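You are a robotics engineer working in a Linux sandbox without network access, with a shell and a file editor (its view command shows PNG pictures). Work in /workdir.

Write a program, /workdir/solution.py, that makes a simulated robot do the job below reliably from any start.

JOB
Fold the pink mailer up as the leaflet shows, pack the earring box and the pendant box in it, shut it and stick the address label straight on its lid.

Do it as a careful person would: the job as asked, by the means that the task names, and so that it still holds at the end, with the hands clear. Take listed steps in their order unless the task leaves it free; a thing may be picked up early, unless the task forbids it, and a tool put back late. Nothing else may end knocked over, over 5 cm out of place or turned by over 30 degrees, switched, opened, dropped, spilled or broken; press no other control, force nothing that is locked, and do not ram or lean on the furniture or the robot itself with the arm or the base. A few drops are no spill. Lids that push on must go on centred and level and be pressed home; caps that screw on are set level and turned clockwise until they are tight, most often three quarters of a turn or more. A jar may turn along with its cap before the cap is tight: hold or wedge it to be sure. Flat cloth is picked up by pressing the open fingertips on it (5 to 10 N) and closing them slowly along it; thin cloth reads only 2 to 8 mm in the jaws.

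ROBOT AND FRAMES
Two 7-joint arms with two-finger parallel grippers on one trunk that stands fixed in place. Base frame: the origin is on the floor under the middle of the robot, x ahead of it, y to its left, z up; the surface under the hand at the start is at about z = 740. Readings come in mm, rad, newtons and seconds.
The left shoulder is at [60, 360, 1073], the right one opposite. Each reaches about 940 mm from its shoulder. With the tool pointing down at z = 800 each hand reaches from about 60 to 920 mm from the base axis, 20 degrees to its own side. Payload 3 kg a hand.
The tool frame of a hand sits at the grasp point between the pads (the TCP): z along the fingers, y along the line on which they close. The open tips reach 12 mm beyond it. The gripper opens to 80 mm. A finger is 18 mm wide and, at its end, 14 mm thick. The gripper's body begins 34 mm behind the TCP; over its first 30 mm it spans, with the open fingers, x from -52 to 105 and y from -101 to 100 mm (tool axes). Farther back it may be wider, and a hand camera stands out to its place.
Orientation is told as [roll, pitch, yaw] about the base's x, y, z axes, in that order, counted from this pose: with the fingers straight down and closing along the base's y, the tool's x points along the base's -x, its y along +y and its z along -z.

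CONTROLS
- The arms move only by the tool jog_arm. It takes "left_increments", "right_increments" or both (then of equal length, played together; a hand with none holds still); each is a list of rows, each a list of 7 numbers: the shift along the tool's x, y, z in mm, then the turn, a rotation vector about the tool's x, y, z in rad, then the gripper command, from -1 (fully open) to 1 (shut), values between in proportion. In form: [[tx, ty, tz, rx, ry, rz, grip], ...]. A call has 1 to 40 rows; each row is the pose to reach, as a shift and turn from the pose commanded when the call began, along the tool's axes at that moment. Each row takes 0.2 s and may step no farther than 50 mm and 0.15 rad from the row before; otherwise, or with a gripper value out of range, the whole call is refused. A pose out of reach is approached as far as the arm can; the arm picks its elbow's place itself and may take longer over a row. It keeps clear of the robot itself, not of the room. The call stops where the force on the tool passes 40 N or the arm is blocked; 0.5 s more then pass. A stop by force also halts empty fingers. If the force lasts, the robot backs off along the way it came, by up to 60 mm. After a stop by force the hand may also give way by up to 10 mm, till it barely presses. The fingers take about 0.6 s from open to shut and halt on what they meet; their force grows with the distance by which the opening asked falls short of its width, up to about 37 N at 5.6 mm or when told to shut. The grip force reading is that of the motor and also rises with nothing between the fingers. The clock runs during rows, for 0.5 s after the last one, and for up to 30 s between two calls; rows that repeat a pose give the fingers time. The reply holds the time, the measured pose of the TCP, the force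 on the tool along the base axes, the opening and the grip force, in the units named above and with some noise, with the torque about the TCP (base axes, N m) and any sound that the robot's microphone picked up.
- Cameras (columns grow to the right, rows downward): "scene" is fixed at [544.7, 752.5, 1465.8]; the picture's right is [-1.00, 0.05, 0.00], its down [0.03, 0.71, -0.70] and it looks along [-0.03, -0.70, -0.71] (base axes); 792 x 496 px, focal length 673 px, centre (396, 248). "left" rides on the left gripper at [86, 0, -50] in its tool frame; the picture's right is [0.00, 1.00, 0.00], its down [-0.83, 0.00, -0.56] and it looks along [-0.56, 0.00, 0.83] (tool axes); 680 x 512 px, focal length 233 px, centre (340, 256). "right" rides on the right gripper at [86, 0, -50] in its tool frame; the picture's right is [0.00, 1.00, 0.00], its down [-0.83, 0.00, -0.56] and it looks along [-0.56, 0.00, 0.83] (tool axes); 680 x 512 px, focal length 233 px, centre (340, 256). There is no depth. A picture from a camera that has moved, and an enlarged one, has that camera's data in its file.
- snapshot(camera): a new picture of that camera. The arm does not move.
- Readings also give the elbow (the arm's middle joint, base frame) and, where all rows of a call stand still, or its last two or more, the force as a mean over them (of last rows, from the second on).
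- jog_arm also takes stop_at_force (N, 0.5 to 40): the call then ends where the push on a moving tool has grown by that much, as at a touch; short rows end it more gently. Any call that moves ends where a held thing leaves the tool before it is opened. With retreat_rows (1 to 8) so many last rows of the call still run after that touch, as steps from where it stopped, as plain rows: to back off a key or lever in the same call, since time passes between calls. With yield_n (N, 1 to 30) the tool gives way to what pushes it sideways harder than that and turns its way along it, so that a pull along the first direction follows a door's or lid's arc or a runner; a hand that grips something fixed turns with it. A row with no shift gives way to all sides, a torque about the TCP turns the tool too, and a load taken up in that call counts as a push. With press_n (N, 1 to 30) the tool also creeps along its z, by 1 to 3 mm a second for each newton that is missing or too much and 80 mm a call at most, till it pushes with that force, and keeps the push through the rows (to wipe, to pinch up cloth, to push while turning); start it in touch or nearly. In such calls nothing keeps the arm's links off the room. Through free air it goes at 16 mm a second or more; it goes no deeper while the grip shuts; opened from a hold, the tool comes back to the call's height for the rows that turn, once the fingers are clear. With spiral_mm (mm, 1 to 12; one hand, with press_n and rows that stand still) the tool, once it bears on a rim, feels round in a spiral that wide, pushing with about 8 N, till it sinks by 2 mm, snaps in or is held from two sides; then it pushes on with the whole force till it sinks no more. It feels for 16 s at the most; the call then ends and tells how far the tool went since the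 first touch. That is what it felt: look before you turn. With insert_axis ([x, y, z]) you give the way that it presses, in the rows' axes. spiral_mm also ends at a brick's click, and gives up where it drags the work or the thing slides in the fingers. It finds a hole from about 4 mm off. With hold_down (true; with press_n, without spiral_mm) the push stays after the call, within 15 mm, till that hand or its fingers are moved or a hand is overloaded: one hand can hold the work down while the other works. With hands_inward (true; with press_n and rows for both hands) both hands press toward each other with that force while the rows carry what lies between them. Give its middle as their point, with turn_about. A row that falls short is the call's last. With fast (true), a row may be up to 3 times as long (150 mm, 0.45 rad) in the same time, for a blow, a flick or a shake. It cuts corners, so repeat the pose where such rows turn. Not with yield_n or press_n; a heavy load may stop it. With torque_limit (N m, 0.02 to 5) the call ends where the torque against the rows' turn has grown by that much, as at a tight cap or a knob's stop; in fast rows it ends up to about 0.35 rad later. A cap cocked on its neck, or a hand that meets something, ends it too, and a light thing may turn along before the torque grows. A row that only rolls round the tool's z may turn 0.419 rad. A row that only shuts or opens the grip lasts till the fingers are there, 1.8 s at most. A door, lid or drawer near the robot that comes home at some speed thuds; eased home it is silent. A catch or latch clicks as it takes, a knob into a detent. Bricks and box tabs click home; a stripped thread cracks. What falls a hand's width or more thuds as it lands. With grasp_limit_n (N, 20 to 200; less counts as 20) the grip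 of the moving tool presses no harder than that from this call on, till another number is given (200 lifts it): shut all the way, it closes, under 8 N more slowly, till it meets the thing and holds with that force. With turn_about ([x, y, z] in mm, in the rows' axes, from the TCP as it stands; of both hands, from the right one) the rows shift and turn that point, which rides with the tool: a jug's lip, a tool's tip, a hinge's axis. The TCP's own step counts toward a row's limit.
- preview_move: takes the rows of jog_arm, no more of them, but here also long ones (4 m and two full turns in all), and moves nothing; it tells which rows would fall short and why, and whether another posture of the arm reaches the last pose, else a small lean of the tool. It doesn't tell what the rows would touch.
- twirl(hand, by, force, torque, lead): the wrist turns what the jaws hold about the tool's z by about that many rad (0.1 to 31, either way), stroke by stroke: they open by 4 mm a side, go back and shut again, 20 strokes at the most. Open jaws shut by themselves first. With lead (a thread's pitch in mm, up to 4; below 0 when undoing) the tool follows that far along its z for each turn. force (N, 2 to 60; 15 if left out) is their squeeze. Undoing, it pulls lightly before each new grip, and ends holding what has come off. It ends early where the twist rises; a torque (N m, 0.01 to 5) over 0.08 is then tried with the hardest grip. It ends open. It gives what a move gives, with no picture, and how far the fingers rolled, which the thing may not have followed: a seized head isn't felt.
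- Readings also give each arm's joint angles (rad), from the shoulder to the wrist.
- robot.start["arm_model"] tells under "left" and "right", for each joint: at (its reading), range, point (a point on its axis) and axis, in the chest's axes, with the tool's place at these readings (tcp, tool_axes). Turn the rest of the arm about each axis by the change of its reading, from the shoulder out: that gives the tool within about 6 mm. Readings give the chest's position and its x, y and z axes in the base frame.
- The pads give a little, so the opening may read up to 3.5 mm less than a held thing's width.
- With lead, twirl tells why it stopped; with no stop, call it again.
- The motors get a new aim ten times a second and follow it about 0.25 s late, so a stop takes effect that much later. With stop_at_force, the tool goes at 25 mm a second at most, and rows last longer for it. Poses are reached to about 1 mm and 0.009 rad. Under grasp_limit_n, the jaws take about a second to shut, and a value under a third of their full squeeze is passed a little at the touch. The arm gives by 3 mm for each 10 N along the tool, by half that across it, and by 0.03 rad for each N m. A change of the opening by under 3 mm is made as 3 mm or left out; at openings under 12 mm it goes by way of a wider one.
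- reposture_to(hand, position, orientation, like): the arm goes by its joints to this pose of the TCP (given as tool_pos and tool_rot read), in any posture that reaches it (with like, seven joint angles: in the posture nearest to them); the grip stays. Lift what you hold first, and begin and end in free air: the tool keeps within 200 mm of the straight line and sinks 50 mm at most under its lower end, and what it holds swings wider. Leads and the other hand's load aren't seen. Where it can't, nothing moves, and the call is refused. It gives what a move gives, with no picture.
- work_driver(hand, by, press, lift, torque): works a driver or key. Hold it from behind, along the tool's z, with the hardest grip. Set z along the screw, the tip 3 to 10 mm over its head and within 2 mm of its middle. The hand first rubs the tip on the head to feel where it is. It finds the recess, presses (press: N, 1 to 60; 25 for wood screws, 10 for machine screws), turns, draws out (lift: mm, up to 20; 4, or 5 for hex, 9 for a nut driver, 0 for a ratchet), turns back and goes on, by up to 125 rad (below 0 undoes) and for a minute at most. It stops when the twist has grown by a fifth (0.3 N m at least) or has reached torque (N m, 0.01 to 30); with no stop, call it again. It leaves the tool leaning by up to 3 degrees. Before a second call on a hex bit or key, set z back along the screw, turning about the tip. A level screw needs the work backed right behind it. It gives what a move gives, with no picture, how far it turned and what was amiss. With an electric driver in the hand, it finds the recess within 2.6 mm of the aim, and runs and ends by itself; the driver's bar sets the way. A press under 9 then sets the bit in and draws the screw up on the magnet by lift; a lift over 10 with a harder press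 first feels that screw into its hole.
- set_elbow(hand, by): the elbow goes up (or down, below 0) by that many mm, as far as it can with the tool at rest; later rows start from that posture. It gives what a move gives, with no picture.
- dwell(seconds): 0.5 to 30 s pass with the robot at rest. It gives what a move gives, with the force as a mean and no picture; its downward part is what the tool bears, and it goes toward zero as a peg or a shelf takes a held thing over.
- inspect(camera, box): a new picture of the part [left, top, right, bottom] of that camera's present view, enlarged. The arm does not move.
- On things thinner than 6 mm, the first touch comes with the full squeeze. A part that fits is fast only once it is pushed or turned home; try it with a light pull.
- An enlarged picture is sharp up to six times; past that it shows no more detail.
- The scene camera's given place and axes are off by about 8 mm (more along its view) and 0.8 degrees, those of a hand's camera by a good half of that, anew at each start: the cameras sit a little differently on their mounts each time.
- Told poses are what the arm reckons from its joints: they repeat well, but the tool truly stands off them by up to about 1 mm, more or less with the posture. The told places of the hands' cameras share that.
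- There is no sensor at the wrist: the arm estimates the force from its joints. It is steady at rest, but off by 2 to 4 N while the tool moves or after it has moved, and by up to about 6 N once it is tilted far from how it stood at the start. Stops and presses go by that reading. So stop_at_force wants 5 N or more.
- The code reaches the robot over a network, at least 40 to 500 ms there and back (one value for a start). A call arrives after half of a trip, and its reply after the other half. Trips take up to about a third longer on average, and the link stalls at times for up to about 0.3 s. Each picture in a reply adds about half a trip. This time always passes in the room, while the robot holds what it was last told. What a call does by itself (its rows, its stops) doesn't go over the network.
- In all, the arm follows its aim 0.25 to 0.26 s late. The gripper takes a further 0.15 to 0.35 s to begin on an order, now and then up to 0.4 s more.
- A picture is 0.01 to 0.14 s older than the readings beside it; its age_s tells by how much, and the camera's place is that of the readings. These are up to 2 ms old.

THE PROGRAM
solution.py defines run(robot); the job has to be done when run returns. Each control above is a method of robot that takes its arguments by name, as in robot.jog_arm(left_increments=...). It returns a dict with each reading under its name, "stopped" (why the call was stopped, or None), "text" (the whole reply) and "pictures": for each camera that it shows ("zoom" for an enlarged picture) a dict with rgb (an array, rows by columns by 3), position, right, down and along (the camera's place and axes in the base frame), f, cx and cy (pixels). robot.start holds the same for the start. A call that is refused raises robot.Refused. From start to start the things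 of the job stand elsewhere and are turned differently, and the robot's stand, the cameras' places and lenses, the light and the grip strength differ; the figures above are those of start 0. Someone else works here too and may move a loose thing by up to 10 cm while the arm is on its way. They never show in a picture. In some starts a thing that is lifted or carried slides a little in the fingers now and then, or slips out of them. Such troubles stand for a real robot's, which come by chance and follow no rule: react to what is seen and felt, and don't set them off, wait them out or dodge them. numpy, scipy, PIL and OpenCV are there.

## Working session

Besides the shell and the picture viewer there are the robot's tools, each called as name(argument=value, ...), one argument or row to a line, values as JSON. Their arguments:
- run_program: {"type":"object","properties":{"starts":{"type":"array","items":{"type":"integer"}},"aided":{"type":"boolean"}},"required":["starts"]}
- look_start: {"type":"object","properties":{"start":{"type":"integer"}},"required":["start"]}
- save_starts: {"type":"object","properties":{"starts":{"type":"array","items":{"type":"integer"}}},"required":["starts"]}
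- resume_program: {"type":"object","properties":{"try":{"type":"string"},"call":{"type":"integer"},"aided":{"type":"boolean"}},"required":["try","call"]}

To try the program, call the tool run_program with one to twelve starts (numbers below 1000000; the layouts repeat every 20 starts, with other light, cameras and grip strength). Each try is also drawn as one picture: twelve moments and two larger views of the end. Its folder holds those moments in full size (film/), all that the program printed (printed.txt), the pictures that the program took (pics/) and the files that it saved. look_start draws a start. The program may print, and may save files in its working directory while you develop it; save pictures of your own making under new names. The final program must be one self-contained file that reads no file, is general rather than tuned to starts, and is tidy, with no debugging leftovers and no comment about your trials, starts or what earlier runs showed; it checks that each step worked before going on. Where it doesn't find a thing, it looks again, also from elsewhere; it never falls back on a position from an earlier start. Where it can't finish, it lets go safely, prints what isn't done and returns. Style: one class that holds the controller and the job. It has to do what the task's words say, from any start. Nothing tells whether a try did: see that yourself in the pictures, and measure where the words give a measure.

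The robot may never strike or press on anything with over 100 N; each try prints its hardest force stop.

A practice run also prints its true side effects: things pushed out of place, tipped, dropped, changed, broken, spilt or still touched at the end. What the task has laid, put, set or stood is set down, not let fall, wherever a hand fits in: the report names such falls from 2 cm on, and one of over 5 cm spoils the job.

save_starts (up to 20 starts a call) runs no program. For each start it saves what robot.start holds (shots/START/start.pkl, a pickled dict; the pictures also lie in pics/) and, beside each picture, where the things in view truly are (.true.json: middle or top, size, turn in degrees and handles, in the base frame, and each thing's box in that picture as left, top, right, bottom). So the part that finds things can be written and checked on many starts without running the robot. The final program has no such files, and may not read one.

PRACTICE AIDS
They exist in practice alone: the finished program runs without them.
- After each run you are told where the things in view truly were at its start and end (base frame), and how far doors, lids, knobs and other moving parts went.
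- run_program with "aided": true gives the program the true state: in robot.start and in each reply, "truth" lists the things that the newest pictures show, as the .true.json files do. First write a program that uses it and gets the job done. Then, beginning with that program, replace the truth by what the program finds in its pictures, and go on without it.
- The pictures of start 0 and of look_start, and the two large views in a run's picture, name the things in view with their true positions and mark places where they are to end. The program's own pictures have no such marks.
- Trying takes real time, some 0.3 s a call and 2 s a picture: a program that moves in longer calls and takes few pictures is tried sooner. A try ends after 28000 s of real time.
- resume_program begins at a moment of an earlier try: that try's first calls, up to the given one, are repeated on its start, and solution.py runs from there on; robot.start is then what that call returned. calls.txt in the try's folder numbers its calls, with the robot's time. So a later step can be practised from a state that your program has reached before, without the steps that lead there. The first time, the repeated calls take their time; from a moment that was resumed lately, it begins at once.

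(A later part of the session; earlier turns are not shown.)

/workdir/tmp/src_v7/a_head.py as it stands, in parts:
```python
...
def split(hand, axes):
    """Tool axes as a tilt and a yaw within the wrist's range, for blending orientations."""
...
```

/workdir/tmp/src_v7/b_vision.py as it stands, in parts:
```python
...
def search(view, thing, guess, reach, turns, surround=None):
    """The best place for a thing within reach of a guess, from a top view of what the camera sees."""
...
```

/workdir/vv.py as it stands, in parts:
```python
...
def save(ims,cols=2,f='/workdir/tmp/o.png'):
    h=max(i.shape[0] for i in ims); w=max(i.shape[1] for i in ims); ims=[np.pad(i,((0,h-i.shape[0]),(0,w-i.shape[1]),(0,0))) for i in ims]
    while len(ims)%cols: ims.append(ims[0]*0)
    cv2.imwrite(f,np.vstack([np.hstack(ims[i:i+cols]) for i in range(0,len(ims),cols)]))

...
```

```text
truly, at the end (base frame, mm): address label middle [516.0, 10.0, 802.0], turned -89.0 degrees; label feeder middle [603.0, -299.0, 777.0], turned -59.0 degrees; order board middle [545.0, 289.0, 745.0], turned -100.0 degrees; pink mailer left wall top middle [518.0, 111.0, 803.0], turned to 89.0 degrees (shut 90.0, open 0.0); pink mailer left outer wall middle [518.0, 115.0, 772.0], turned to 89.5 degrees (shut 90.0, open 0.0); pink mailer left inner wall middle [518.0, 108.0, 773.0], turned to 90.3 degrees (shut 90.0, open 0.0); pink mailer left lid wing middle [519.0, 102.0, 778.0], turned to 94.2 degrees (shut 90.0, open 0.0); pink mailer right wall top middle [520.0, -49.0, 803.0], turned to 89.6 degrees (shut 90.0, open 0.0); pink mailer lid middle [519.0, 31.0, 800.0], turned to 91.5 degrees (shut 90.0, open 0.0); pink mailer right outer wall middle [520.0, -52.0, 772.0], turned to 89.5 degrees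 (shut 90.0, open 0.0); pink mailer right inner wall middle [520.0, -45.0, 773.0], turned to 89.8 degrees (shut 90.0, open 0.0); pink mailer right lid wing middle [521.0, -40.0, 778.0], turned to 90.7 degrees (shut 90.0, open 0.0); pink mailer front wall middle [464.0, 31.0, 772.0], turned to 89.4 degrees (shut 90.0, open 0.0); pink mailer back wall middle [572.0, 32.0, 772.0], turned to 91.0 degrees (shut 90.0, open 0.0)
truly, parts that move: pink mailer left inner wall turns from 90 (shut) to 0 (open) degrees: 0 at the start, 0 to 108.4 on the way, 90.3 at the end; pink mailer right lid wing turns from 90 (shut) to 0 (open) degrees: 0 at the start, 0 to 154.1 on the way, 90.7 at the end; pink mailer left wall top turns from 90 (shut) to 0 (open) degrees: 0 at the start, -0.1 to 98.1 on the way, 89 at the end; pink mailer right back ear turns from 90 (shut) to 0 (open) degrees: 0 at the start, 0 to 144.1 on the way, 89.5 at the end; pink mailer right inner wall turns from 90 (shut) to 0 (open) degrees: 0 at the start, 0 to 99.4 on the way, 89.8 at the end; pink mailer right wall top turns from 90 (shut) to 0 (open) degrees: 0 at the start, -0.2 to 99 on the way, 89.6 at the end; pink mailer left outer wall turns from 90 (shut) to 0 (open) degrees: -0 at the start, -0 to 90.4 on the way, 89.5 at the end; pink mailer right outer wall turns from 90 (shut) to 0 (open) degrees: -0 at the start, -0 to 90.4 on the way, 89.5 at the end
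The mailer is folded, packed, shut and labelled.

start 3006: the program ran to its end; ended at 929 s after 494 calls; force stops 1, the hardest at 40 N; side effects: none; picture: runs/104_start3006/film.png
truly, at the start (base frame, mm): pink mailer middle [486.0, 4.0, 741.0], turned -65.0 degrees; earring box middle [491.0, 307.0, 760.0], turned -66.0 degrees; pink mailer inside top [490.0, 6.0, 743.0], turned -65.0 degrees; pendant box middle [592.0, 352.0, 760.0], turned -66.0 degrees; address label middle [487.0, -320.0, 815.0], turned -79.0 degrees; order board middle [546.0, 332.0, 745.0], turned -66.0 degrees; pink mailer right inner wall middle [562.0, -160.0, 741.0], turned to 0.0 degrees (shut 90.0, open 0.0); pink mailer right wall top middle [548.0, -130.0, 741.0], turned to 0.0 degrees (shut 90.0, open 0.0); pink mailer right back ear middle [605.0, -55.0, 741.0], turned to 0.0 degrees (shut 90.0, open 0.0); pink mailer right outer wall middle [534.0, -99.0, 741.0], turned to -0.0 degrees (shut 90.0, open 0.0); pink mailer left lid wing middle [599.0, 160.0, 741.0], turned to 0.0 degrees (shut 90.0, open 0.0); pink mailer right lid wing middle [678.0, -11.0, 741.0], turned to 0.0 degrees (shut 90.0, open 0.0); label feeder middle [529.0, -312.0, 777.0], turned -79.0 degrees; pink mailer left back ear middle [518.0, 133.0, 741.0], turned to 0.0 degrees (shut 90.0, open 0.0); pink mailer left inner wall middle [410.0, 169.0, 741.0], turned to 0.0 degrees (shut 90.0, open 0.0); pink mailer left wall top middle [424.0, 139.0, 741.0], turned to 0.0 degrees (shut 90.0, open 0.0)
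truly, at the end (base frame, mm): address label middle [518.0, 8.0, 802.0], turned -91.0 degrees; label feeder middle [529.0, -311.0, 777.0], turned -79.0 degrees; order board middle [546.0, 332.0, 745.0], turned -66.0 degrees; pink mailer left wall top middle [521.0, 110.0, 803.0], turned to 89.4 degrees (shut 90.0, open 0.0); pink mailer left outer wall middle [521.0, 113.0, 772.0], turned to 89.5 degrees (shut 90.0, open 0.0); pink mailer left inner wall middle [521.0, 106.0, 773.0], turned to 89.9 degrees (shut 90.0, open 0.0); pink mailer left lid wing middle [522.0, 101.0, 778.0], turned to 92.2 degrees (shut 90.0, open 0.0); pink mailer right wall top middle [519.0, -51.0, 803.0], turned to 88.9 degrees (shut 90.0, open 0.0); pink mailer right outer wall middle [519.0, -54.0, 772.0], turned to 89.5 degrees (shut 90.0, open 0.0); pink mailer lid middle [520.0, 30.0, 800.0], turned to 91.5 degrees (shut 90.0, open 0.0); pink mailer right inner wall middle [519.0, -47.0, 773.0], turned to 90.4 degrees (shut 90.0, open 0.0); pink mailer right lid wing middle [520.0, -42.0, 778.0], turned to 91.1 degrees (shut 90.0, open 0.0); pink mailer front wall middle [466.0, 30.0, 772.0], turned to 89.4 degrees (shut 90.0, open 0.0); pink mailer back wall middle [573.0, 29.0, 772.0], turned to 91.0 degrees (shut 90.0, open 0.0)
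truly, parts that move: pink mailer right inner wall turns from 90 (shut) to 0 (open) degrees: 0 at the start, 0 to 104.8 on the way, 90.4 at the end; pink mailer right wall top turns from 90 (shut) to 0 (open) degrees: 0 at the start, -0.2 to 98.2 on the way, 88.9 at the end; pink mailer right back ear turns from 90 (shut) to 0 (open) degrees: 0 at the start, 0 to 144.8 on the way, 89.5 at the end; pink mailer right outer wall turns from 90 (shut) to 0 (open) degrees: -0 at the start, -0 to 90.4 on the way, 89.5 at the end; pink mailer left lid wing turns from 90 (shut) to 0 (open) degrees: 0 at the start, -0.4 to 158.9 on the way, 92.2 at the end; pink mailer right lid wing turns from 90 (shut) to 0 (open) degrees: 0 at the start, 0 to 154.9 on the way, 91.1 at the end; pink mailer left back ear turns from 90 (shut) to 0 (open) degrees: 0 at the start, 0 to 149.4 on the way, 89.5 at the end; pink mailer left inner wall turns from 90 (shut) to 0 (open) degrees: 0 at the start, 0 to 101.4 on the way, 89.9 at the end
The mailer is folded, packed, shut and labelled.

start 3007: the program ran to its end; ended at 971 s after 509 calls; force stops 1, the hardest at 45 N; side effects: none; picture: runs/104_start3007/film.png
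truly, at the start (base frame, mm): pink mailer middle [491.0, -16.0, 741.0], turned -67.0 degrees; earring box middle [502.0, 297.0, 760.0], turned -89.0 degrees; pink mailer inside top [495.0, -14.0, 743.0], turned -67.0 degrees; pendant box middle [612.0, 299.0, 760.0], turned -89.0 degrees; address label middle [536.0, -314.0, 815.0], turned -74.0 degrees; order board middle [562.0, 298.0, 745.0], turned -89.0 degrees; pink mailer left back ear middle [527.0, 112.0, 741.0], turned to 0.0 degrees (shut 90.0, open 0.0); pink mailer left inner wall middle [420.0, 151.0, 741.0], turned to 0.0 degrees (shut 90.0, open 0.0); pink mailer left wall top middle [433.0, 120.0, 741.0], turned to 0.0 degrees (shut 90.0, open 0.0); pink mailer left lid wing middle [609.0, 137.0, 741.0], turned to 0.0 degrees (shut 90.0, open 0.0); pink mailer left outer wall middle [447.0, 89.0, 741.0], turned to -0.0 degrees (shut 90.0, open 0.0); label feeder middle [578.0, -302.0, 777.0], turned -74.0 degrees; pink mailer right inner wall middle [562.0, -182.0, 741.0], turned to 0.0 degrees (shut 90.0, open 0.0); pink mailer right wall top middle [549.0, -152.0, 741.0], turned to 0.0 degrees (shut 90.0, open 0.0); pink mailer back wall middle [569.0, 18.0, 741.0], turned to -0.0 degrees (shut 90.0, open 0.0); pink mailer right outer wall middle [536.0, -120.0, 741.0], turned to -0.0 degrees (shut 90.0, open 0.0)
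truly, at the end (base frame, mm): address label middle [513.0, 17.0, 802.0], turned -90.0 degrees; label feeder middle [578.0, -302.0, 777.0], turned -74.0 degrees; order board middle [562.0, 298.0, 745.0], turned -89.0 degrees; pink mailer left wall top middle [517.0, 119.0, 803.0], turned to 89.0 degrees (shut 90.0, open 0.0); pink mailer left outer wall middle [517.0, 122.0, 772.0], turned to 89.5 degrees (shut 90.0, open 0.0); pink mailer left inner wall middle [517.0, 115.0, 773.0], turned to 90.3 degrees (shut 90.0, open 0.0); pink mailer right wall top middle [515.0, -42.0, 803.0], turned to 88.0 degrees (shut 90.0, open 0.0); pink mailer lid middle [516.0, 38.0, 800.0], turned to 91.5 degrees (shut 90.0, open 0.0); pink mailer right outer wall middle [515.0, -45.0, 772.0], turned to 89.5 degrees (shut 90.0, open 0.0); pink mailer front wall middle [462.0, 39.0, 772.0], turned to 89.4 degrees (shut 90.0, open 0.0); pink mailer tuck flap middle [465.0, 39.0, 771.0], turned to 88.1 degrees (shut 90.0, open 0.0); pink mailer right inner wall middle [515.0, -38.0, 773.0], turned to 91.3 degrees (shut 90.0, open 0.0); pink mailer right lid wing middle [516.0, -33.0, 778.0], turned to 90.4 degrees (shut 90.0, open 0.0); pink mailer back wall middle [569.0, 38.0, 772.0], turned to 91.0 degrees (shut 90.0, open 0.0)
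truly, parts that move: pink mailer left back ear turns from 90 (shut) to 0 (open) degrees: 0 at the start, 0 to 150.6 on the way, 89.5 at the end; pink mailer left inner wall turns from 90 (shut) to 0 (open) degrees: 0 at the start, 0 to 103.1 on the way, 90.3 at the end; pink mailer left wall top turns from 90 (shut) to 0 (open) degrees: 0 at the start, -0.1 to 94 on the way, 89 at the end; pink mailer left lid wing turns from 90 (shut) to 0 (open) degrees: 0 at the start, -0.9 to 157.7 on the way, 92.9 at the end; pink mailer left outer wall turns from 90 (shut) to 0 (open) degrees: -0 at the start, -0 to 90.4 on the way, 89.5 at the end; pink mailer right inner wall turns from 90 (shut) to 0 (open) degrees: 0 at the start, 0 to 110.2 on the way, 91.3 at the end; pink mailer right wall top turns from 90 (shut) to 0 (open) degrees: 0 at the start, -0.1 to 99.3 on the way, 88 at the end; pink mailer back wall turns from 90 (shut) to 0 (open) degrees: -0 at the start, -0 to 91.3 on the way, 91 at the end
The mailer is folded, packed, shut and labelled.

start 3008: the program ran to its end; ended at 995 s after 519 calls; force stops 0; side effects: none; picture: runs/104_start3008/film.png
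truly, at the start (base frame, mm): pink mailer middle [494.0, 24.0, 741.0], turned -63.0 degrees; earring box middle [506.0, 353.0, 760.0], turned -112.0 degrees; pink mailer inside top [498.0, 26.0, 743.0], turned -63.0 degrees; pendant box middle [608.0, 311.0, 760.0], turned -112.0 degrees; address label middle [563.0, -308.0, 815.0], turned -84.0 degrees; pink mailer right front ear middle [468.0, -106.0, 741.0], turned to -0.0 degrees (shut 90.0, open 0.0); pink mailer right outer wall middle [547.0, -77.0, 741.0], turned to -0.0 degrees (shut 90.0, open 0.0); pink mailer right wall top middle [562.0, -107.0, 741.0], turned to 0.0 degrees (shut 90.0, open 0.0); pink mailer right inner wall middle [578.0, -137.0, 741.0], turned to 0.0 degrees (shut 90.0, open 0.0); order board middle [561.0, 330.0, 745.0], turned -112.0 degrees; pink mailer left back ear middle [521.0, 154.0, 741.0], turned to 0.0 degrees (shut 90.0, open 0.0); pink mailer left inner wall middle [411.0, 185.0, 741.0], turned to 0.0 degrees (shut 90.0, open 0.0); pink mailer left wall top middle [427.0, 156.0, 741.0], turned to 0.0 degrees (shut 90.0, open 0.0); pink mailer left lid wing middle [600.0, 185.0, 741.0], turned to 0.0 degrees (shut 90.0, open 0.0); pink mailer front wall middle [420.0, -14.0, 741.0], turned to 0.0 degrees (shut 90.0, open 0.0); pink mailer right back ear middle [616.0, -30.0, 741.0], turned to 0.0 degrees (shut 90.0, open 0.0)
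truly, at the end (base frame, mm): address label middle [514.0, 2.0, 802.0], turned -89.0 degrees; label feeder middle [605.0, -303.0, 777.0], turned -84.0 degrees; order board middle [561.0, 330.0, 745.0], turned -112.0 degrees; pink mailer left wall top middle [515.0, 104.0, 803.0], turned to 89.6 degrees (shut 90.0, open 0.0); pink mailer left outer wall middle [515.0, 108.0, 772.0], turned to 89.5 degrees (shut 90.0, open 0.0); pink mailer left inner wall middle [515.0, 101.0, 773.0], turned to 89.7 degrees (shut 90.0, open 0.0); pink mailer left lid wing middle [517.0, 95.0, 778.0], turned to 92.6 degrees (shut 90.0, open 0.0); pink mailer right wall top middle [516.0, -56.0, 803.0], turned to 88.5 degrees (shut 90.0, open 0.0); pink mailer right outer wall middle [516.0, -59.0, 772.0], turned to 89.5 degrees (shut 90.0, open 0.0); pink mailer right inner wall middle [516.0, -52.0, 773.0], turned to 90.9 degrees (shut 90.0, open 0.0); pink mailer right lid wing middle [517.0, -47.0, 778.0], turned to 91.3 degrees (shut 90.0, open 0.0); pink mailer lid middle [516.0, 24.0, 800.0], turned to 91.5 degrees (shut 90.0, open 0.0); pink mailer front wall middle [462.0, 24.0, 772.0], turned to 89.4 degrees (shut 90.0, open 0.0); pink mailer tuck flap middle [465.0, 24.0, 771.0], turned to 88.1 degrees (shut 90.0, open 0.0); pink mailer back wall middle [569.0, 25.0, 772.0], turned to 91.0 degrees (shut 90.0, open 0.0)
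truly, parts that move: pink mailer right front ear turns from 90 (shut) to 0 (open) degrees: -0 at the start, -32.9 to 147.8 on the way, 89.5 at the end; pink mailer right outer wall turns from 90 (shut) to 0 (open) degrees: -0 at the start, -0 to 90.4 on the way, 89.5 at the end; pink mailer right wall top turns from 90 (shut) to 0 (open) degrees: 0 at the start, -0.1 to 98.8 on the way, 88.5 at the end; pink mailer right inner wall turns from 90 (shut) to 0 (open) degrees: 0 at the start, 0 to 108.1 on the way, 90.9 at the end; pink mailer left back ear turns from 90 (shut) to 0 (open) degrees: 0 at the start, 0 to 149.7 on the way, 89.5 at the end; pink mailer left inner wall turns from 90 (shut) to 0 (open) degrees: 0 at the start, 0 to 99.1 on the way, 89.7 at the end; pink mailer left wall top turns from 90 (shut) to 0 (open) degrees: 0 at the start, -0.1 to 98.2 on the way, 89.6 at the end; pink mailer left lid wing turns from 90 (shut) to 0 (open) degrees: 0 at the start, -0.5 to 158.2 on the way, 92.6 at the end
The mailer is folded, packed, shut and labelled.

start 3009: the program ran to its end; ended at 1140 s after 501 calls; force stops 0; side effects: none; picture: runs/104_start3009/film.png
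truly, at the start (base frame, mm): pink mailer middle [504.0, 39.0, 741.0], turned -77.0 degrees; earring box middle [487.0, 335.0, 760.0], turned -87.0 degrees; pink mailer inside top [508.0, 40.0, 743.0], turned -77.0 degrees; pendant box middle [597.0, 341.0, 760.0], turned -87.0 degrees; address label middle [493.0, -330.0, 815.0], turned -68.0 degrees; label feeder middle [532.0, -314.0, 777.0], turned -68.0 degrees; pink mailer right inner wall middle [545.0, -138.0, 741.0], turned to 0.0 degrees (shut 90.0, open 0.0); order board middle [547.0, 338.0, 745.0], turned -87.0 degrees; pink mailer right wall top middle [537.0, -105.0, 741.0], turned to 0.0 degrees (shut 90.0, open 0.0); pink mailer right outer wall middle [529.0, -72.0, 741.0], turned to -0.0 degrees (shut 90.0, open 0.0); pink mailer right back ear middle [608.0, -44.0, 741.0], turned to 0.0 degrees (shut 90.0, open 0.0); pink mailer right lid wing middle [689.0, -15.0, 741.0], turned to 0.0 degrees (shut 90.0, open 0.0); pink mailer left inner wall middle [463.0, 215.0, 741.0], turned to 0.0 degrees (shut 90.0, open 0.0); pink mailer right front ear middle [446.0, -81.0, 741.0], turned to -0.0 degrees (shut 90.0, open 0.0); pink mailer left wall top middle [471.0, 183.0, 741.0], turned to 0.0 degrees (shut 90.0, open 0.0); pink mailer left back ear middle [562.0, 159.0, 741.0], turned to 0.0 degrees (shut 90.0, open 0.0)
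truly, at the end (base frame, mm): address label middle [521.0, 6.0, 802.0], turned -89.0 degrees; label feeder middle [532.0, -314.0, 777.0], turned -68.0 degrees; order board middle [547.0, 338.0, 745.0], turned -87.0 degrees; pink mailer left wall top middle [523.0, 109.0, 803.0], turned to 87.6 degrees (shut 90.0, open 0.0); pink mailer left outer wall middle [523.0, 112.0, 772.0], turned to 89.5 degrees (shut 90.0, open 0.0); pink mailer left inner wall middle [523.0, 105.0, 773.0], turned to 91.7 degrees (shut 90.0, open 0.0); pink mailer left lid wing middle [524.0, 99.0, 778.0], turned to 92.8 degrees (shut 90.0, open 0.0); pink mailer right wall top middle [523.0, -52.0, 803.0], turned to 87.9 degrees (shut 90.0, open 0.0); pink mailer right outer wall middle [523.0, -55.0, 772.0], turned to 89.5 degrees (shut 90.0, open 0.0); pink mailer lid middle [524.0, 29.0, 800.0], turned to 91.5 degrees (shut 90.0, open 0.0); pink mailer right inner wall middle [523.0, -48.0, 773.0], turned to 91.4 degrees (shut 90.0, open 0.0); pink mailer right lid wing middle [525.0, -43.0, 778.0], turned to 90.8 degrees (shut 90.0, open 0.0); pink mailer front wall middle [469.0, 28.0, 772.0], turned to 89.4 degrees (shut 90.0, open 0.0); pink mailer back wall middle [577.0, 29.0, 772.0], turned to 91.0 degrees (shut 90.0, open 0.0); black jar lid middle [660.0, 590.0, 747.0], turned 90.0 degrees
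truly, parts that move: pink mailer right inner wall turns from 90 (shut) to 0 (open) degrees: 0 at the start, 0 to 108.2 on the way, 91.4 at the end; pink mailer right wall top turns from 90 (shut) to 0 (open) degrees: 0 at the start, -0.2 to 98.3 on the way, 87.9 at the end; pink mailer right outer wall turns from 90 (shut) to 0 (open) degrees: -0 at the start, -0 to 90.4 on the way, 89.5 at the end; pink mailer right back ear turns from 90 (shut) to 0 (open) degrees: 0 at the start, 0 to 144.4 on the way, 89.5 at the end; pink mailer right lid wing turns from 90 (shut) to 0 (open) degrees: 0 at the start, 0 to 153.9 on the way, 90.8 at the end; pink mailer left inner wall turns from 90 (shut) to 0 (open) degrees: 0 at the start, 0 to 110.8 on the way, 91.7 at the end; pink mailer right front ear turns from 90 (shut) to 0 (open) degrees: -0 at the start, -28.5 to 146.9 on the way, 89.5 at the end; pink mailer left wall top turns from 90 (shut) to 0 (open) degrees: 0 at the start, -0.1 to 99.2 on the way, 87.6 at the end
The mailer is folded, packed, shut and labelled.
```

```bash
cd /workdir; cmp solution.py tmp/final_v3.py && echo same; for s in 3000 3001 3002 3003 3004 3005 3006 3007 3008 3009; do echo "$s: $(cat runs/104_start$s/printed.txt | tr '\n' '|')"; done; ls runs/104_start3007 runs/104_start3007/film; ls runs/104_start3007/pics | tail -30 | tr '\n' ' '
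```

```text
same
3000: The mailer is folded, packed, shut and labelled.|
3001: The mailer is folded, packed, shut and labelled.|
3002: The mailer is folded, packed, shut and labelled.|
3003: The mailer is folded, packed, shut and labelled.|
3004: The mailer is folded, packed, shut and labelled.|
3005: The mailer is folded, packed, shut and labelled.|
3006: The mailer is folded, packed, shut and labelled.|
3007: The mailer is folded, packed, shut and labelled.|
3008: The mailer is folded, packed, shut and labelled.|
3009: The mailer is folded, packed, shut and labelled.|
runs/104_start3007:
calls.txt
film
film.png
pics
printed.txt
solution.py

runs/104_start3007/film:
00_0s.png
01_35s.png
02_66s.png
03_107s.png
04_164s.png
05_213s.png
06_310s.png
07_390s.png
08_541s.png
09_749s.png
10_831s.png
11_971s.png
427_left.json 427_left.png 451_right.json 451_right.png 455_left.json 455_left.png 474_right.json 474_right.png 478_left.json 478_left.png 496_left.json 496_left.png 504_right.json 504_right.png 507_right.json 507_right.png 510_right.json 510_right.png 517_left.json 517_left.png 520_left.json 520_left.png 523_left.json 523_left.png 539_left.json 539_left.png 558_left.json 558_left.png 560_left.json 560_left.png 
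```

View /workdir/runs/104_start3007/film.png

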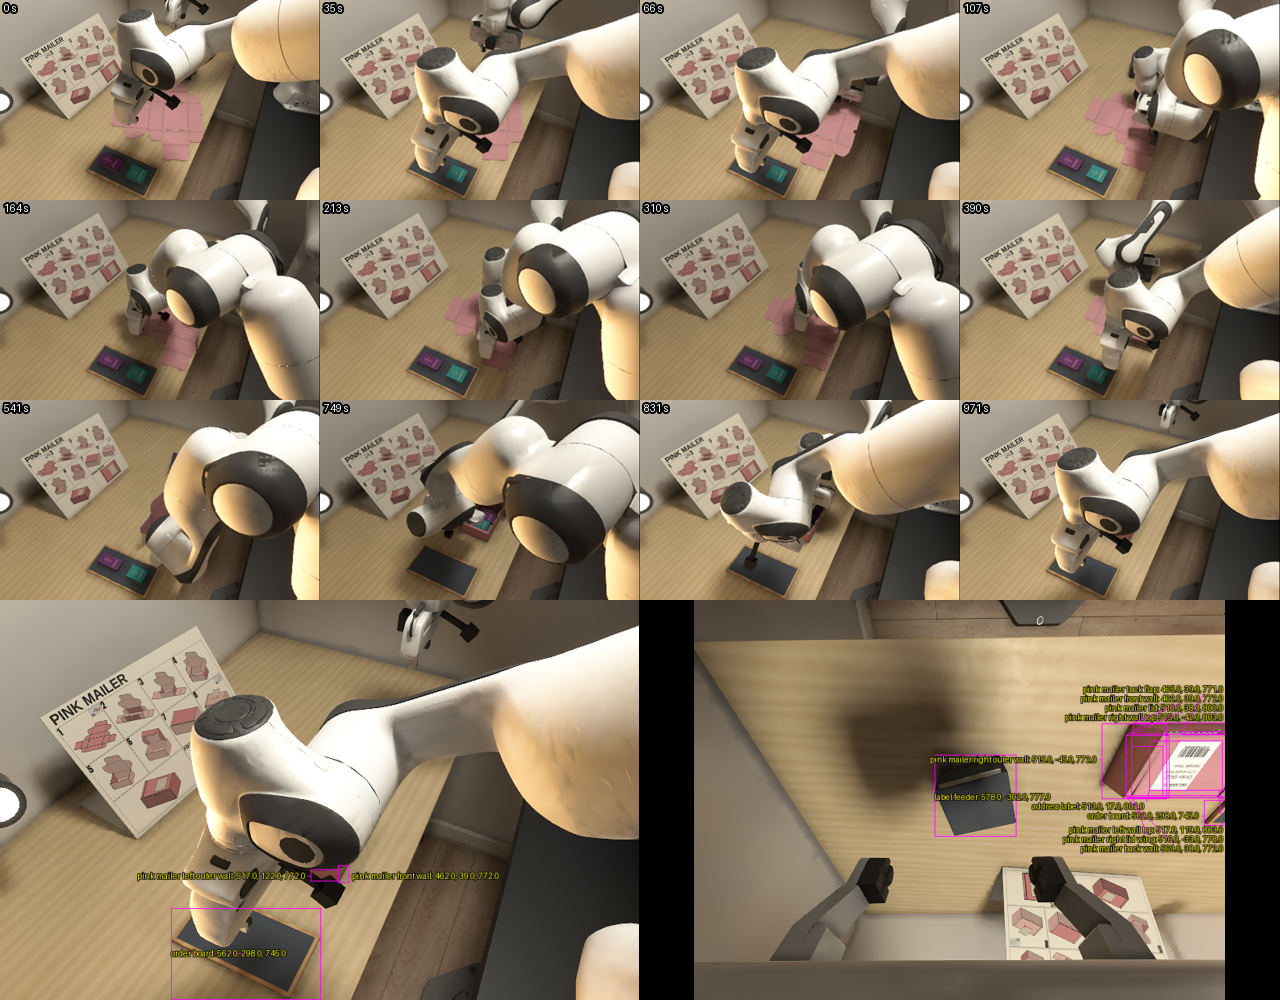

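```bash
cd /workdir; cat > tmp/sheet.py <<'E'
import sys,glob,re
from PIL import Image,ImageDraw
run=sys.argv[1]; ds=sorted(glob.glob(f'runs/{run}_start*'))
W,H=340,256
S=Image.new('RGB',(4*W,((len(ds)+1)//2)*H))
for i,d in enumerate(ds):
    P=sorted(glob.glob(d+'/pics/*.png'),key=lambda f:int(re.search(r'/(\d+)_',f.split('pics')[1])[1]))
    # the overhead look at the open tray is the right picture before the last two left ones that precede the label search
    k=len(P)-1
    while not (P[k].endswith('right.png') and P[k+1].endswith('left.png') and P[k+2].endswith('left.png') and P[k+3].endswith('right.png')): k-=1
    for j,f in enumerate((P[k],P[-1])):
        im=Image.open(f).convert('RGB').crop((170,20,510,276) if j else (170,20,510,276)).rotate(180)
        ImageDraw.Draw(im).text((4,4),d[-4:]+' '+f.split('/')[-1],fill='yellow')
        S.paste(im,(((i%2)*2+j)*W,(i//2)*H))
S.save(f'tmp/sheet{run}.png')
E
sed -i 's/k=len(P)-1/k=len(P)-4/' tmp/sheet.py; python3 tmp/sheet.py 104; grep -i -n "stop" runs/104_start3006/calls.txt runs/104_start3007/calls.txt | head
```

```text
(no output)
```

View /workdir/tmp/sheet104.png

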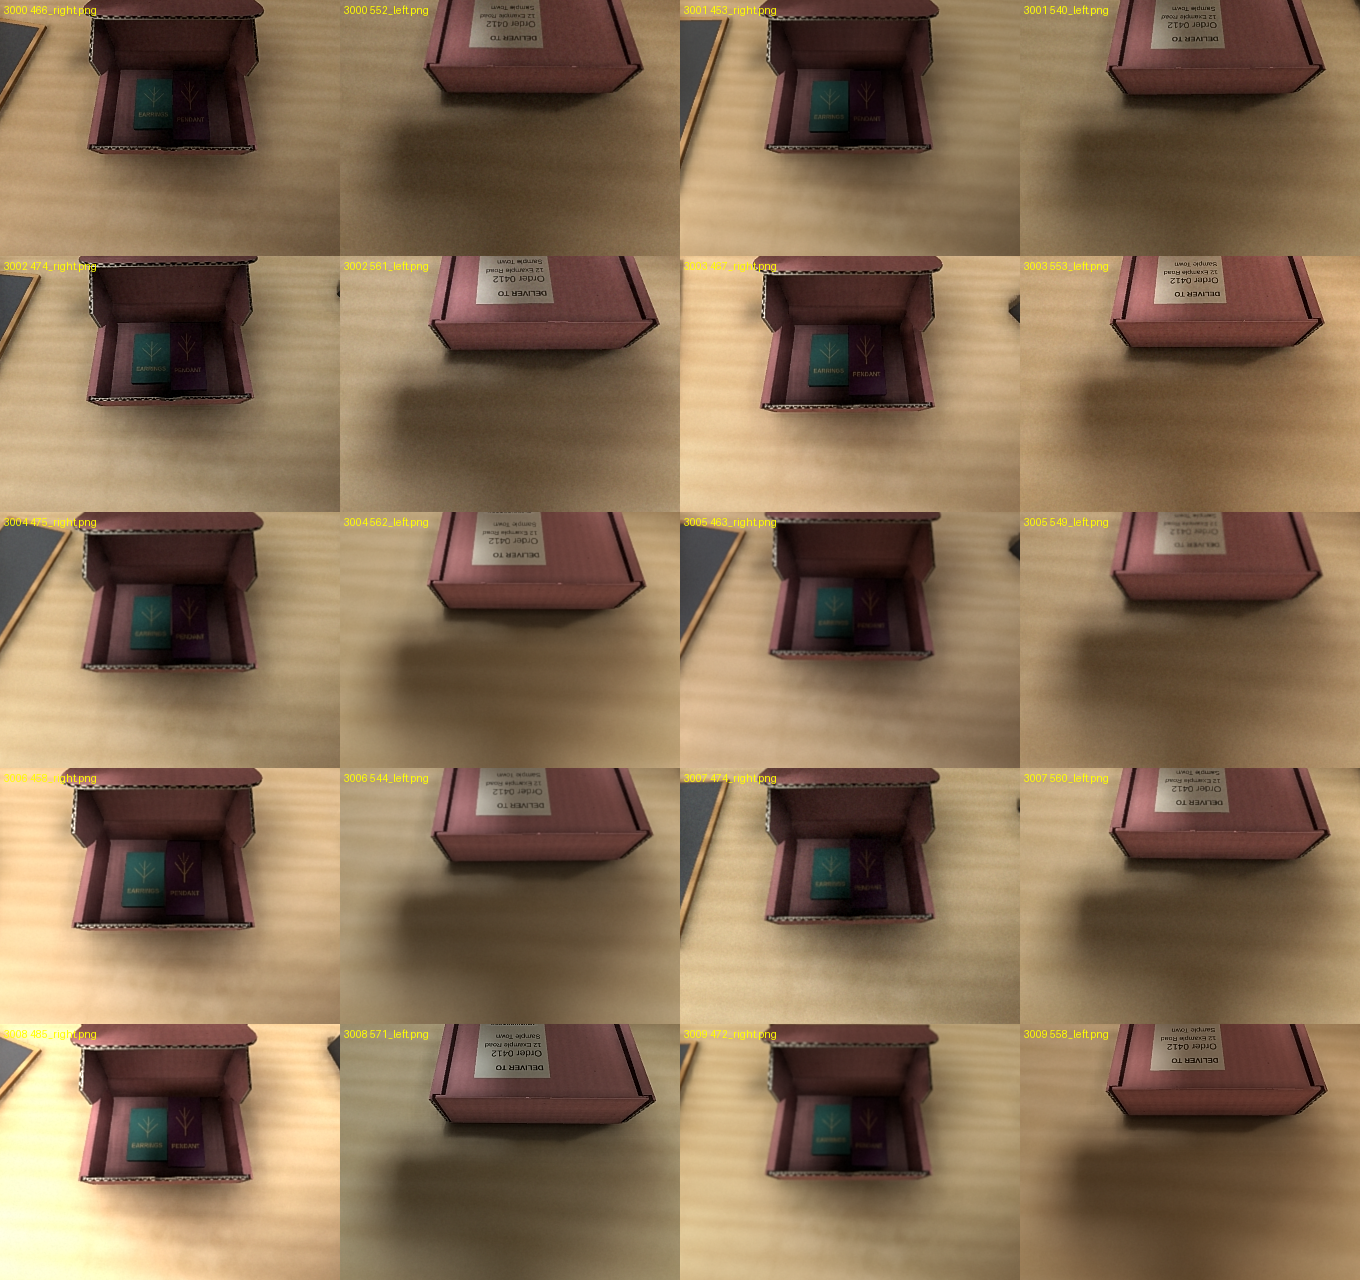

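run_program(
  starts=[3010,3011,3012,3013,3014,3015,3016,3017,3018,3019],
)

```text
start 3010: the program ran to its end; ended at 989 s after 500 calls; force stops 0; side effects: none; picture: runs/105_start3010/film.png
truly, at the start (base frame, mm): pink mailer middle [487.0, -14.0, 741.0], turned -85.0 degrees; earring box middle [505.0, 306.0, 760.0], turned -78.0 degrees; pink mailer inside top [491.0, -14.0, 743.0], turned -85.0 degrees; pendant box middle [613.0, 329.0, 760.0], turned -78.0 degrees; address label middle [524.0, -294.0, 815.0], turned -103.0 degrees; order board middle [564.0, 319.0, 745.0], turned -78.0 degrees; label feeder middle [566.0, -303.0, 777.0], turned -103.0 degrees; pink mailer left inner wall middle [472.0, 167.0, 741.0], turned to 0.0 degrees (shut 90.0, open 0.0); pink mailer left wall top middle [475.0, 133.0, 741.0], turned to 0.0 degrees (shut 90.0, open 0.0); pink mailer left back ear middle [562.0, 96.0, 741.0], turned to 0.0 degrees (shut 90.0, open 0.0); pink mailer left lid wing middle [647.0, 94.0, 741.0], turned to 0.0 degrees (shut 90.0, open 0.0); pink mailer right inner wall middle [503.0, -194.0, 741.0], turned to 0.0 degrees (shut 90.0, open 0.0); pink mailer right wall top middle [500.0, -161.0, 741.0], turned to 0.0 degrees (shut 90.0, open 0.0); pink mailer left outer wall middle [478.0, 100.0, 741.0], turned to -0.0 degrees (shut 90.0, open 0.0); pink mailer right back ear middle [579.0, -110.0, 741.0], turned to 0.0 degrees (shut 90.0, open 0.0); pink mailer right outer wall middle [497.0, -127.0, 741.0], turned to -0.0 degrees (shut 90.0, open 0.0)
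truly, at the end (base frame, mm): address label middle [525.0, 10.0, 802.0], turned -90.0 degrees; label feeder middle [566.0, -303.0, 777.0], turned -103.0 degrees; order board middle [564.0, 319.0, 745.0], turned -78.0 degrees; pink mailer left wall top middle [527.0, 112.0, 803.0], turned to 90.2 degrees (shut 90.0, open 0.0); pink mailer left outer wall middle [527.0, 116.0, 772.0], turned to 89.5 degrees (shut 90.0, open 0.0); pink mailer left inner wall middle [527.0, 108.0, 773.0], turned to 89.1 degrees (shut 90.0, open 0.0); pink mailer left lid wing middle [528.0, 103.0, 778.0], turned to 93.1 degrees (shut 90.0, open 0.0); pink mailer right wall top middle [526.0, -48.0, 803.0], turned to 89.2 degrees (shut 90.0, open 0.0); pink mailer lid middle [527.0, 32.0, 800.0], turned to 91.5 degrees (shut 90.0, open 0.0); pink mailer right outer wall middle [526.0, -51.0, 772.0], turned to 89.5 degrees (shut 90.0, open 0.0); pink mailer right inner wall middle [526.0, -44.0, 773.0], turned to 90.2 degrees (shut 90.0, open 0.0); pink mailer right lid wing middle [528.0, -40.0, 778.0], turned to 89.6 degrees (shut 90.0, open 0.0); pink mailer front wall middle [472.0, 32.0, 772.0], turned to 89.4 degrees (shut 90.0, open 0.0); pink mailer back wall middle [580.0, 32.0, 772.0], turned to 91.0 degrees (shut 90.0, open 0.0); black jar lid middle [660.0, 590.0, 747.0], turned 90.0 degrees
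truly, parts that move: pink mailer left inner wall turns from 90 (shut) to 0 (open) degrees: 0 at the start, 0 to 99.6 on the way, 89.1 at the end; pink mailer left wall top turns from 90 (shut) to 0 (open) degrees: 0 at the start, -0.1 to 98.1 on the way, 90.2 at the end; pink mailer left back ear turns from 90 (shut) to 0 (open) degrees: 0 at the start, 0 to 150.1 on the way, 89.5 at the end; pink mailer left lid wing turns from 90 (shut) to 0 (open) degrees: 0 at the start, -0.2 to 158 on the way, 93.1 at the end; pink mailer right inner wall turns from 90 (shut) to 0 (open) degrees: 0 at the start, 0 to 103.9 on the way, 90.2 at the end; pink mailer right wall top turns from 90 (shut) to 0 (open) degrees: 0 at the start, -0.2 to 98.3 on the way, 89.2 at the end; pink mailer left outer wall turns from 90 (shut) to 0 (open) degrees: -0 at the start, -0 to 90.4 on the way, 89.5 at the end; pink mailer right back ear turns from 90 (shut) to 0 (open) degrees: 0 at the start, 0 to 144.1 on the way, 89.5 at the end
The mailer is folded, packed, shut and labelled.

start 3011: the program ran to its end; ended at 923 s after 488 calls; force stops 1, the hardest at 40 N; side effects: none; picture: runs/105_start3011/film.png
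truly, at the start (base frame, mm): pink mailer middle [511.0, 27.0, 741.0], turned -109.0 degrees; earring box middle [455.0, 313.0, 760.0], turned -75.0 degrees; pink mailer inside top [514.0, 26.0, 743.0], turned -109.0 degrees; pendant box middle [561.0, 342.0, 760.0], turned -75.0 degrees; address label middle [540.0, -343.0, 815.0], turned -75.0 degrees; order board middle [513.0, 329.0, 745.0], turned -75.0 degrees; pink mailer left inner wall middle [569.0, 199.0, 741.0], turned to 0.0 degrees (shut 90.0, open 0.0); pink mailer left front ear middle [466.0, 152.0, 741.0], turned to -0.0 degrees (shut 90.0, open 0.0); pink mailer left wall top middle [558.0, 167.0, 741.0], turned to 0.0 degrees (shut 90.0, open 0.0); pink mailer left outer wall middle [548.0, 135.0, 741.0], turned to -0.0 degrees (shut 90.0, open 0.0); pink mailer right lid wing middle [639.0, -117.0, 741.0], turned to 0.0 degrees (shut 90.0, open 0.0); pink mailer right back ear middle [556.0, -98.0, 741.0], turned to 0.0 degrees (shut 90.0, open 0.0); pink mailer lid middle [669.0, -27.0, 741.0], turned to -0.0 degrees (shut 90.0, open 0.0); pink mailer back wall middle [591.0, 0.0, 741.0], turned to -0.0 degrees (shut 90.0, open 0.0); pink mailer tuck flap middle [744.0, -53.0, 741.0], turned to -0.0 degrees (shut 90.0, open 0.0); pink mailer right outer wall middle [474.0, -81.0, 741.0], turned to -0.0 degrees (shut 90.0, open 0.0)
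truly, at the end (base frame, mm): pink mailer middle [519.0, 32.0, 741.0], turned -89.0 degrees; earring box middle [455.0, 313.0, 760.0], turned -75.0 degrees; pink mailer inside top [523.0, 32.0, 743.0], turned -89.0 degrees; pendant box middle [418.0, -7.0, 749.0], turned -90.0 degrees; address label middle [540.0, -343.0, 815.0], turned -75.0 degrees; label feeder middle [582.0, -333.0, 777.0], turned -75.0 degrees; order board middle [513.0, 329.0, 745.0], turned -75.0 degrees; pink mailer left lid wing middle [572.0, 126.0, 855.0], turned to 0.1 degrees (shut 90.0, open 0.0); pink mailer left wall top middle [518.0, 112.0, 803.0], turned to 90.4 degrees (shut 90.0, open 0.0); pink mailer tuck flap middle [574.0, 32.0, 934.0], turned to 0.0 degrees (shut 90.0, open 0.0); pink mailer left outer wall middle [518.0, 115.0, 772.0], turned to 89.5 degrees (shut 90.0, open 0.0); pink mailer right lid wing middle [574.0, -62.0, 855.0], turned to 0.5 degrees (shut 90.0, open 0.0); pink mailer left inner wall middle [518.0, 108.0, 772.0], turned to 88.9 degrees (shut 90.0, open 0.0); pink mailer left back ear middle [548.0, 112.0, 771.0], turned to 89.5 degrees (shut 90.0, open 0.0); pink mailer lid middle [573.0, 32.0, 855.0], turned to -0.2 degrees (shut 90.0, open 0.0); pink mailer right wall top middle [519.0, -49.0, 803.0], turned to 89.1 degrees (shut 90.0, open 0.0)
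truly, parts that move: pink mailer left inner wall turns from 90 (shut) to 0 (open) degrees: 0 at the start, -0.1 to 104.3 on the way, 88.9 at the end; pink mailer left front ear turns from 90 (shut) to 0 (open) degrees: -0 at the start, -36 to 147.5 on the way, 89.5 at the end; pink mailer left wall top turns from 90 (shut) to 0 (open) degrees: 0 at the start, -0.1 to 96.8 on the way, 90.4 at the end; pink mailer left outer wall turns from 90 (shut) to 0 (open) degrees: -0 at the start, -0 to 90.4 on the way, 89.5 at the end; pink mailer right lid wing turns from 90 (shut) to 0 (open) degrees: 0 at the start, 0 to 0.5 on the way, 0.5 at the end; pink mailer right back ear turns from 90 (shut) to 0 (open) degrees: 0 at the start, 0 to 146 on the way, 89.5 at the end; pink mailer lid turns from 90 (shut) to 0 (open) degrees: -0 at the start, -0.2 to 0.1 on the way, -0.2 at the end; pink mailer back wall turns from 90 (shut) to 0 (open) degrees: -0 at the start, -0 to 90.4 on the way, 89.7 at the end
Could not fold the right back ear in: the right back ear stands at 7 degrees
Could not pack the pendant box: the pendant box is not between the fingers
Could not pack the pendant box: the pendant box is not found
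Could not pack the pendant box: the pendant box is not found
Could not pack the pendant box: the pendant box is not found
Not done: pack the pendant box; pack the earring box; fold the tuck flap and right lid wing; fold the left lid wing; shut the lid; stick the label on; press the label down

start 3012: the program ran to its end; ended at 918 s after 479 calls; force stops 0; side effects: none; picture: runs/105_start3012/film.png
truly, at the start (base frame, mm): pink mailer middle [473.0, -28.0, 741.0], turned -69.0 degrees; earring box middle [534.0, 352.0, 760.0], turned -114.0 degrees; pink mailer inside top [477.0, -26.0, 743.0], turned -69.0 degrees; pendant box middle [635.0, 307.0, 760.0], turned -114.0 degrees; address label middle [558.0, -312.0, 815.0], turned -65.0 degrees; label feeder middle [597.0, -294.0, 777.0], turned -65.0 degrees; order board middle [589.0, 328.0, 745.0], turned -114.0 degrees; pink mailer right inner wall middle [538.0, -197.0, 741.0], turned to 0.0 degrees (shut 90.0, open 0.0); pink mailer right wall top middle [526.0, -166.0, 741.0], turned to 0.0 degrees (shut 90.0, open 0.0); pink mailer right back ear middle [588.0, -94.0, 741.0], turned to 0.0 degrees (shut 90.0, open 0.0); pink mailer right outer wall middle [514.0, -134.0, 741.0], turned to -0.0 degrees (shut 90.0, open 0.0); pink mailer right lid wing middle [663.0, -55.0, 741.0], turned to 0.0 degrees (shut 90.0, open 0.0); pink mailer left lid wing middle [595.0, 121.0, 741.0], turned to 0.0 degrees (shut 90.0, open 0.0); pink mailer right front ear middle [433.0, -154.0, 741.0], turned to -0.0 degrees (shut 90.0, open 0.0); pink mailer left back ear middle [513.0, 99.0, 741.0], turned to 0.0 degrees (shut 90.0, open 0.0); pink mailer back wall middle [552.0, 3.0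, 741.0], turned to -0.0 degrees (shut 90.0, open 0.0)
truly, at the end (base frame, mm): pink mailer middle [518.0, 31.0, 741.0], turned -90.0 degrees; earring box middle [533.0, 347.0, 760.0], turned -113.0 degrees; pink mailer inside top [522.0, 31.0, 743.0], turned -90.0 degrees; pendant box middle [531.0, 250.0, 755.0], turned -100.0 degrees; address label middle [558.0, -312.0, 815.0], turned -65.0 degrees; label feeder middle [597.0, -294.0, 777.0], turned -65.0 degrees; pink mailer left lid wing middle [573.0, 125.0, 855.0], turned to 0.1 degrees (shut 90.0, open 0.0); order board middle [588.0, 322.0, 745.0], turned -113.0 degrees; pink mailer left wall top middle [518.0, 111.0, 803.0], turned to 89.5 degrees (shut 90.0, open 0.0); pink mailer tuck flap middle [574.0, 31.0, 934.0], turned to 0.0 degrees (shut 90.0, open 0.0); pink mailer right lid wing middle [573.0, -63.0, 855.0], turned to 0.7 degrees (shut 90.0, open 0.0); pink mailer left outer wall middle [518.0, 114.0, 772.0], turned to 89.5 degrees (shut 90.0, open 0.0); pink mailer left inner wall middle [518.0, 107.0, 773.0], turned to 89.8 degrees (shut 90.0, open 0.0); pink mailer left back ear middle [548.0, 111.0, 771.0], turned to 89.5 degrees (shut 90.0, open 0.0); pink mailer lid middle [573.0, 31.0, 855.0], turned to -0.2 degrees (shut 90.0, open 0.0); pink mailer right wall top middle [519.0, -49.0, 803.0], turned to 88.2 degrees (shut 90.0, open 0.0)
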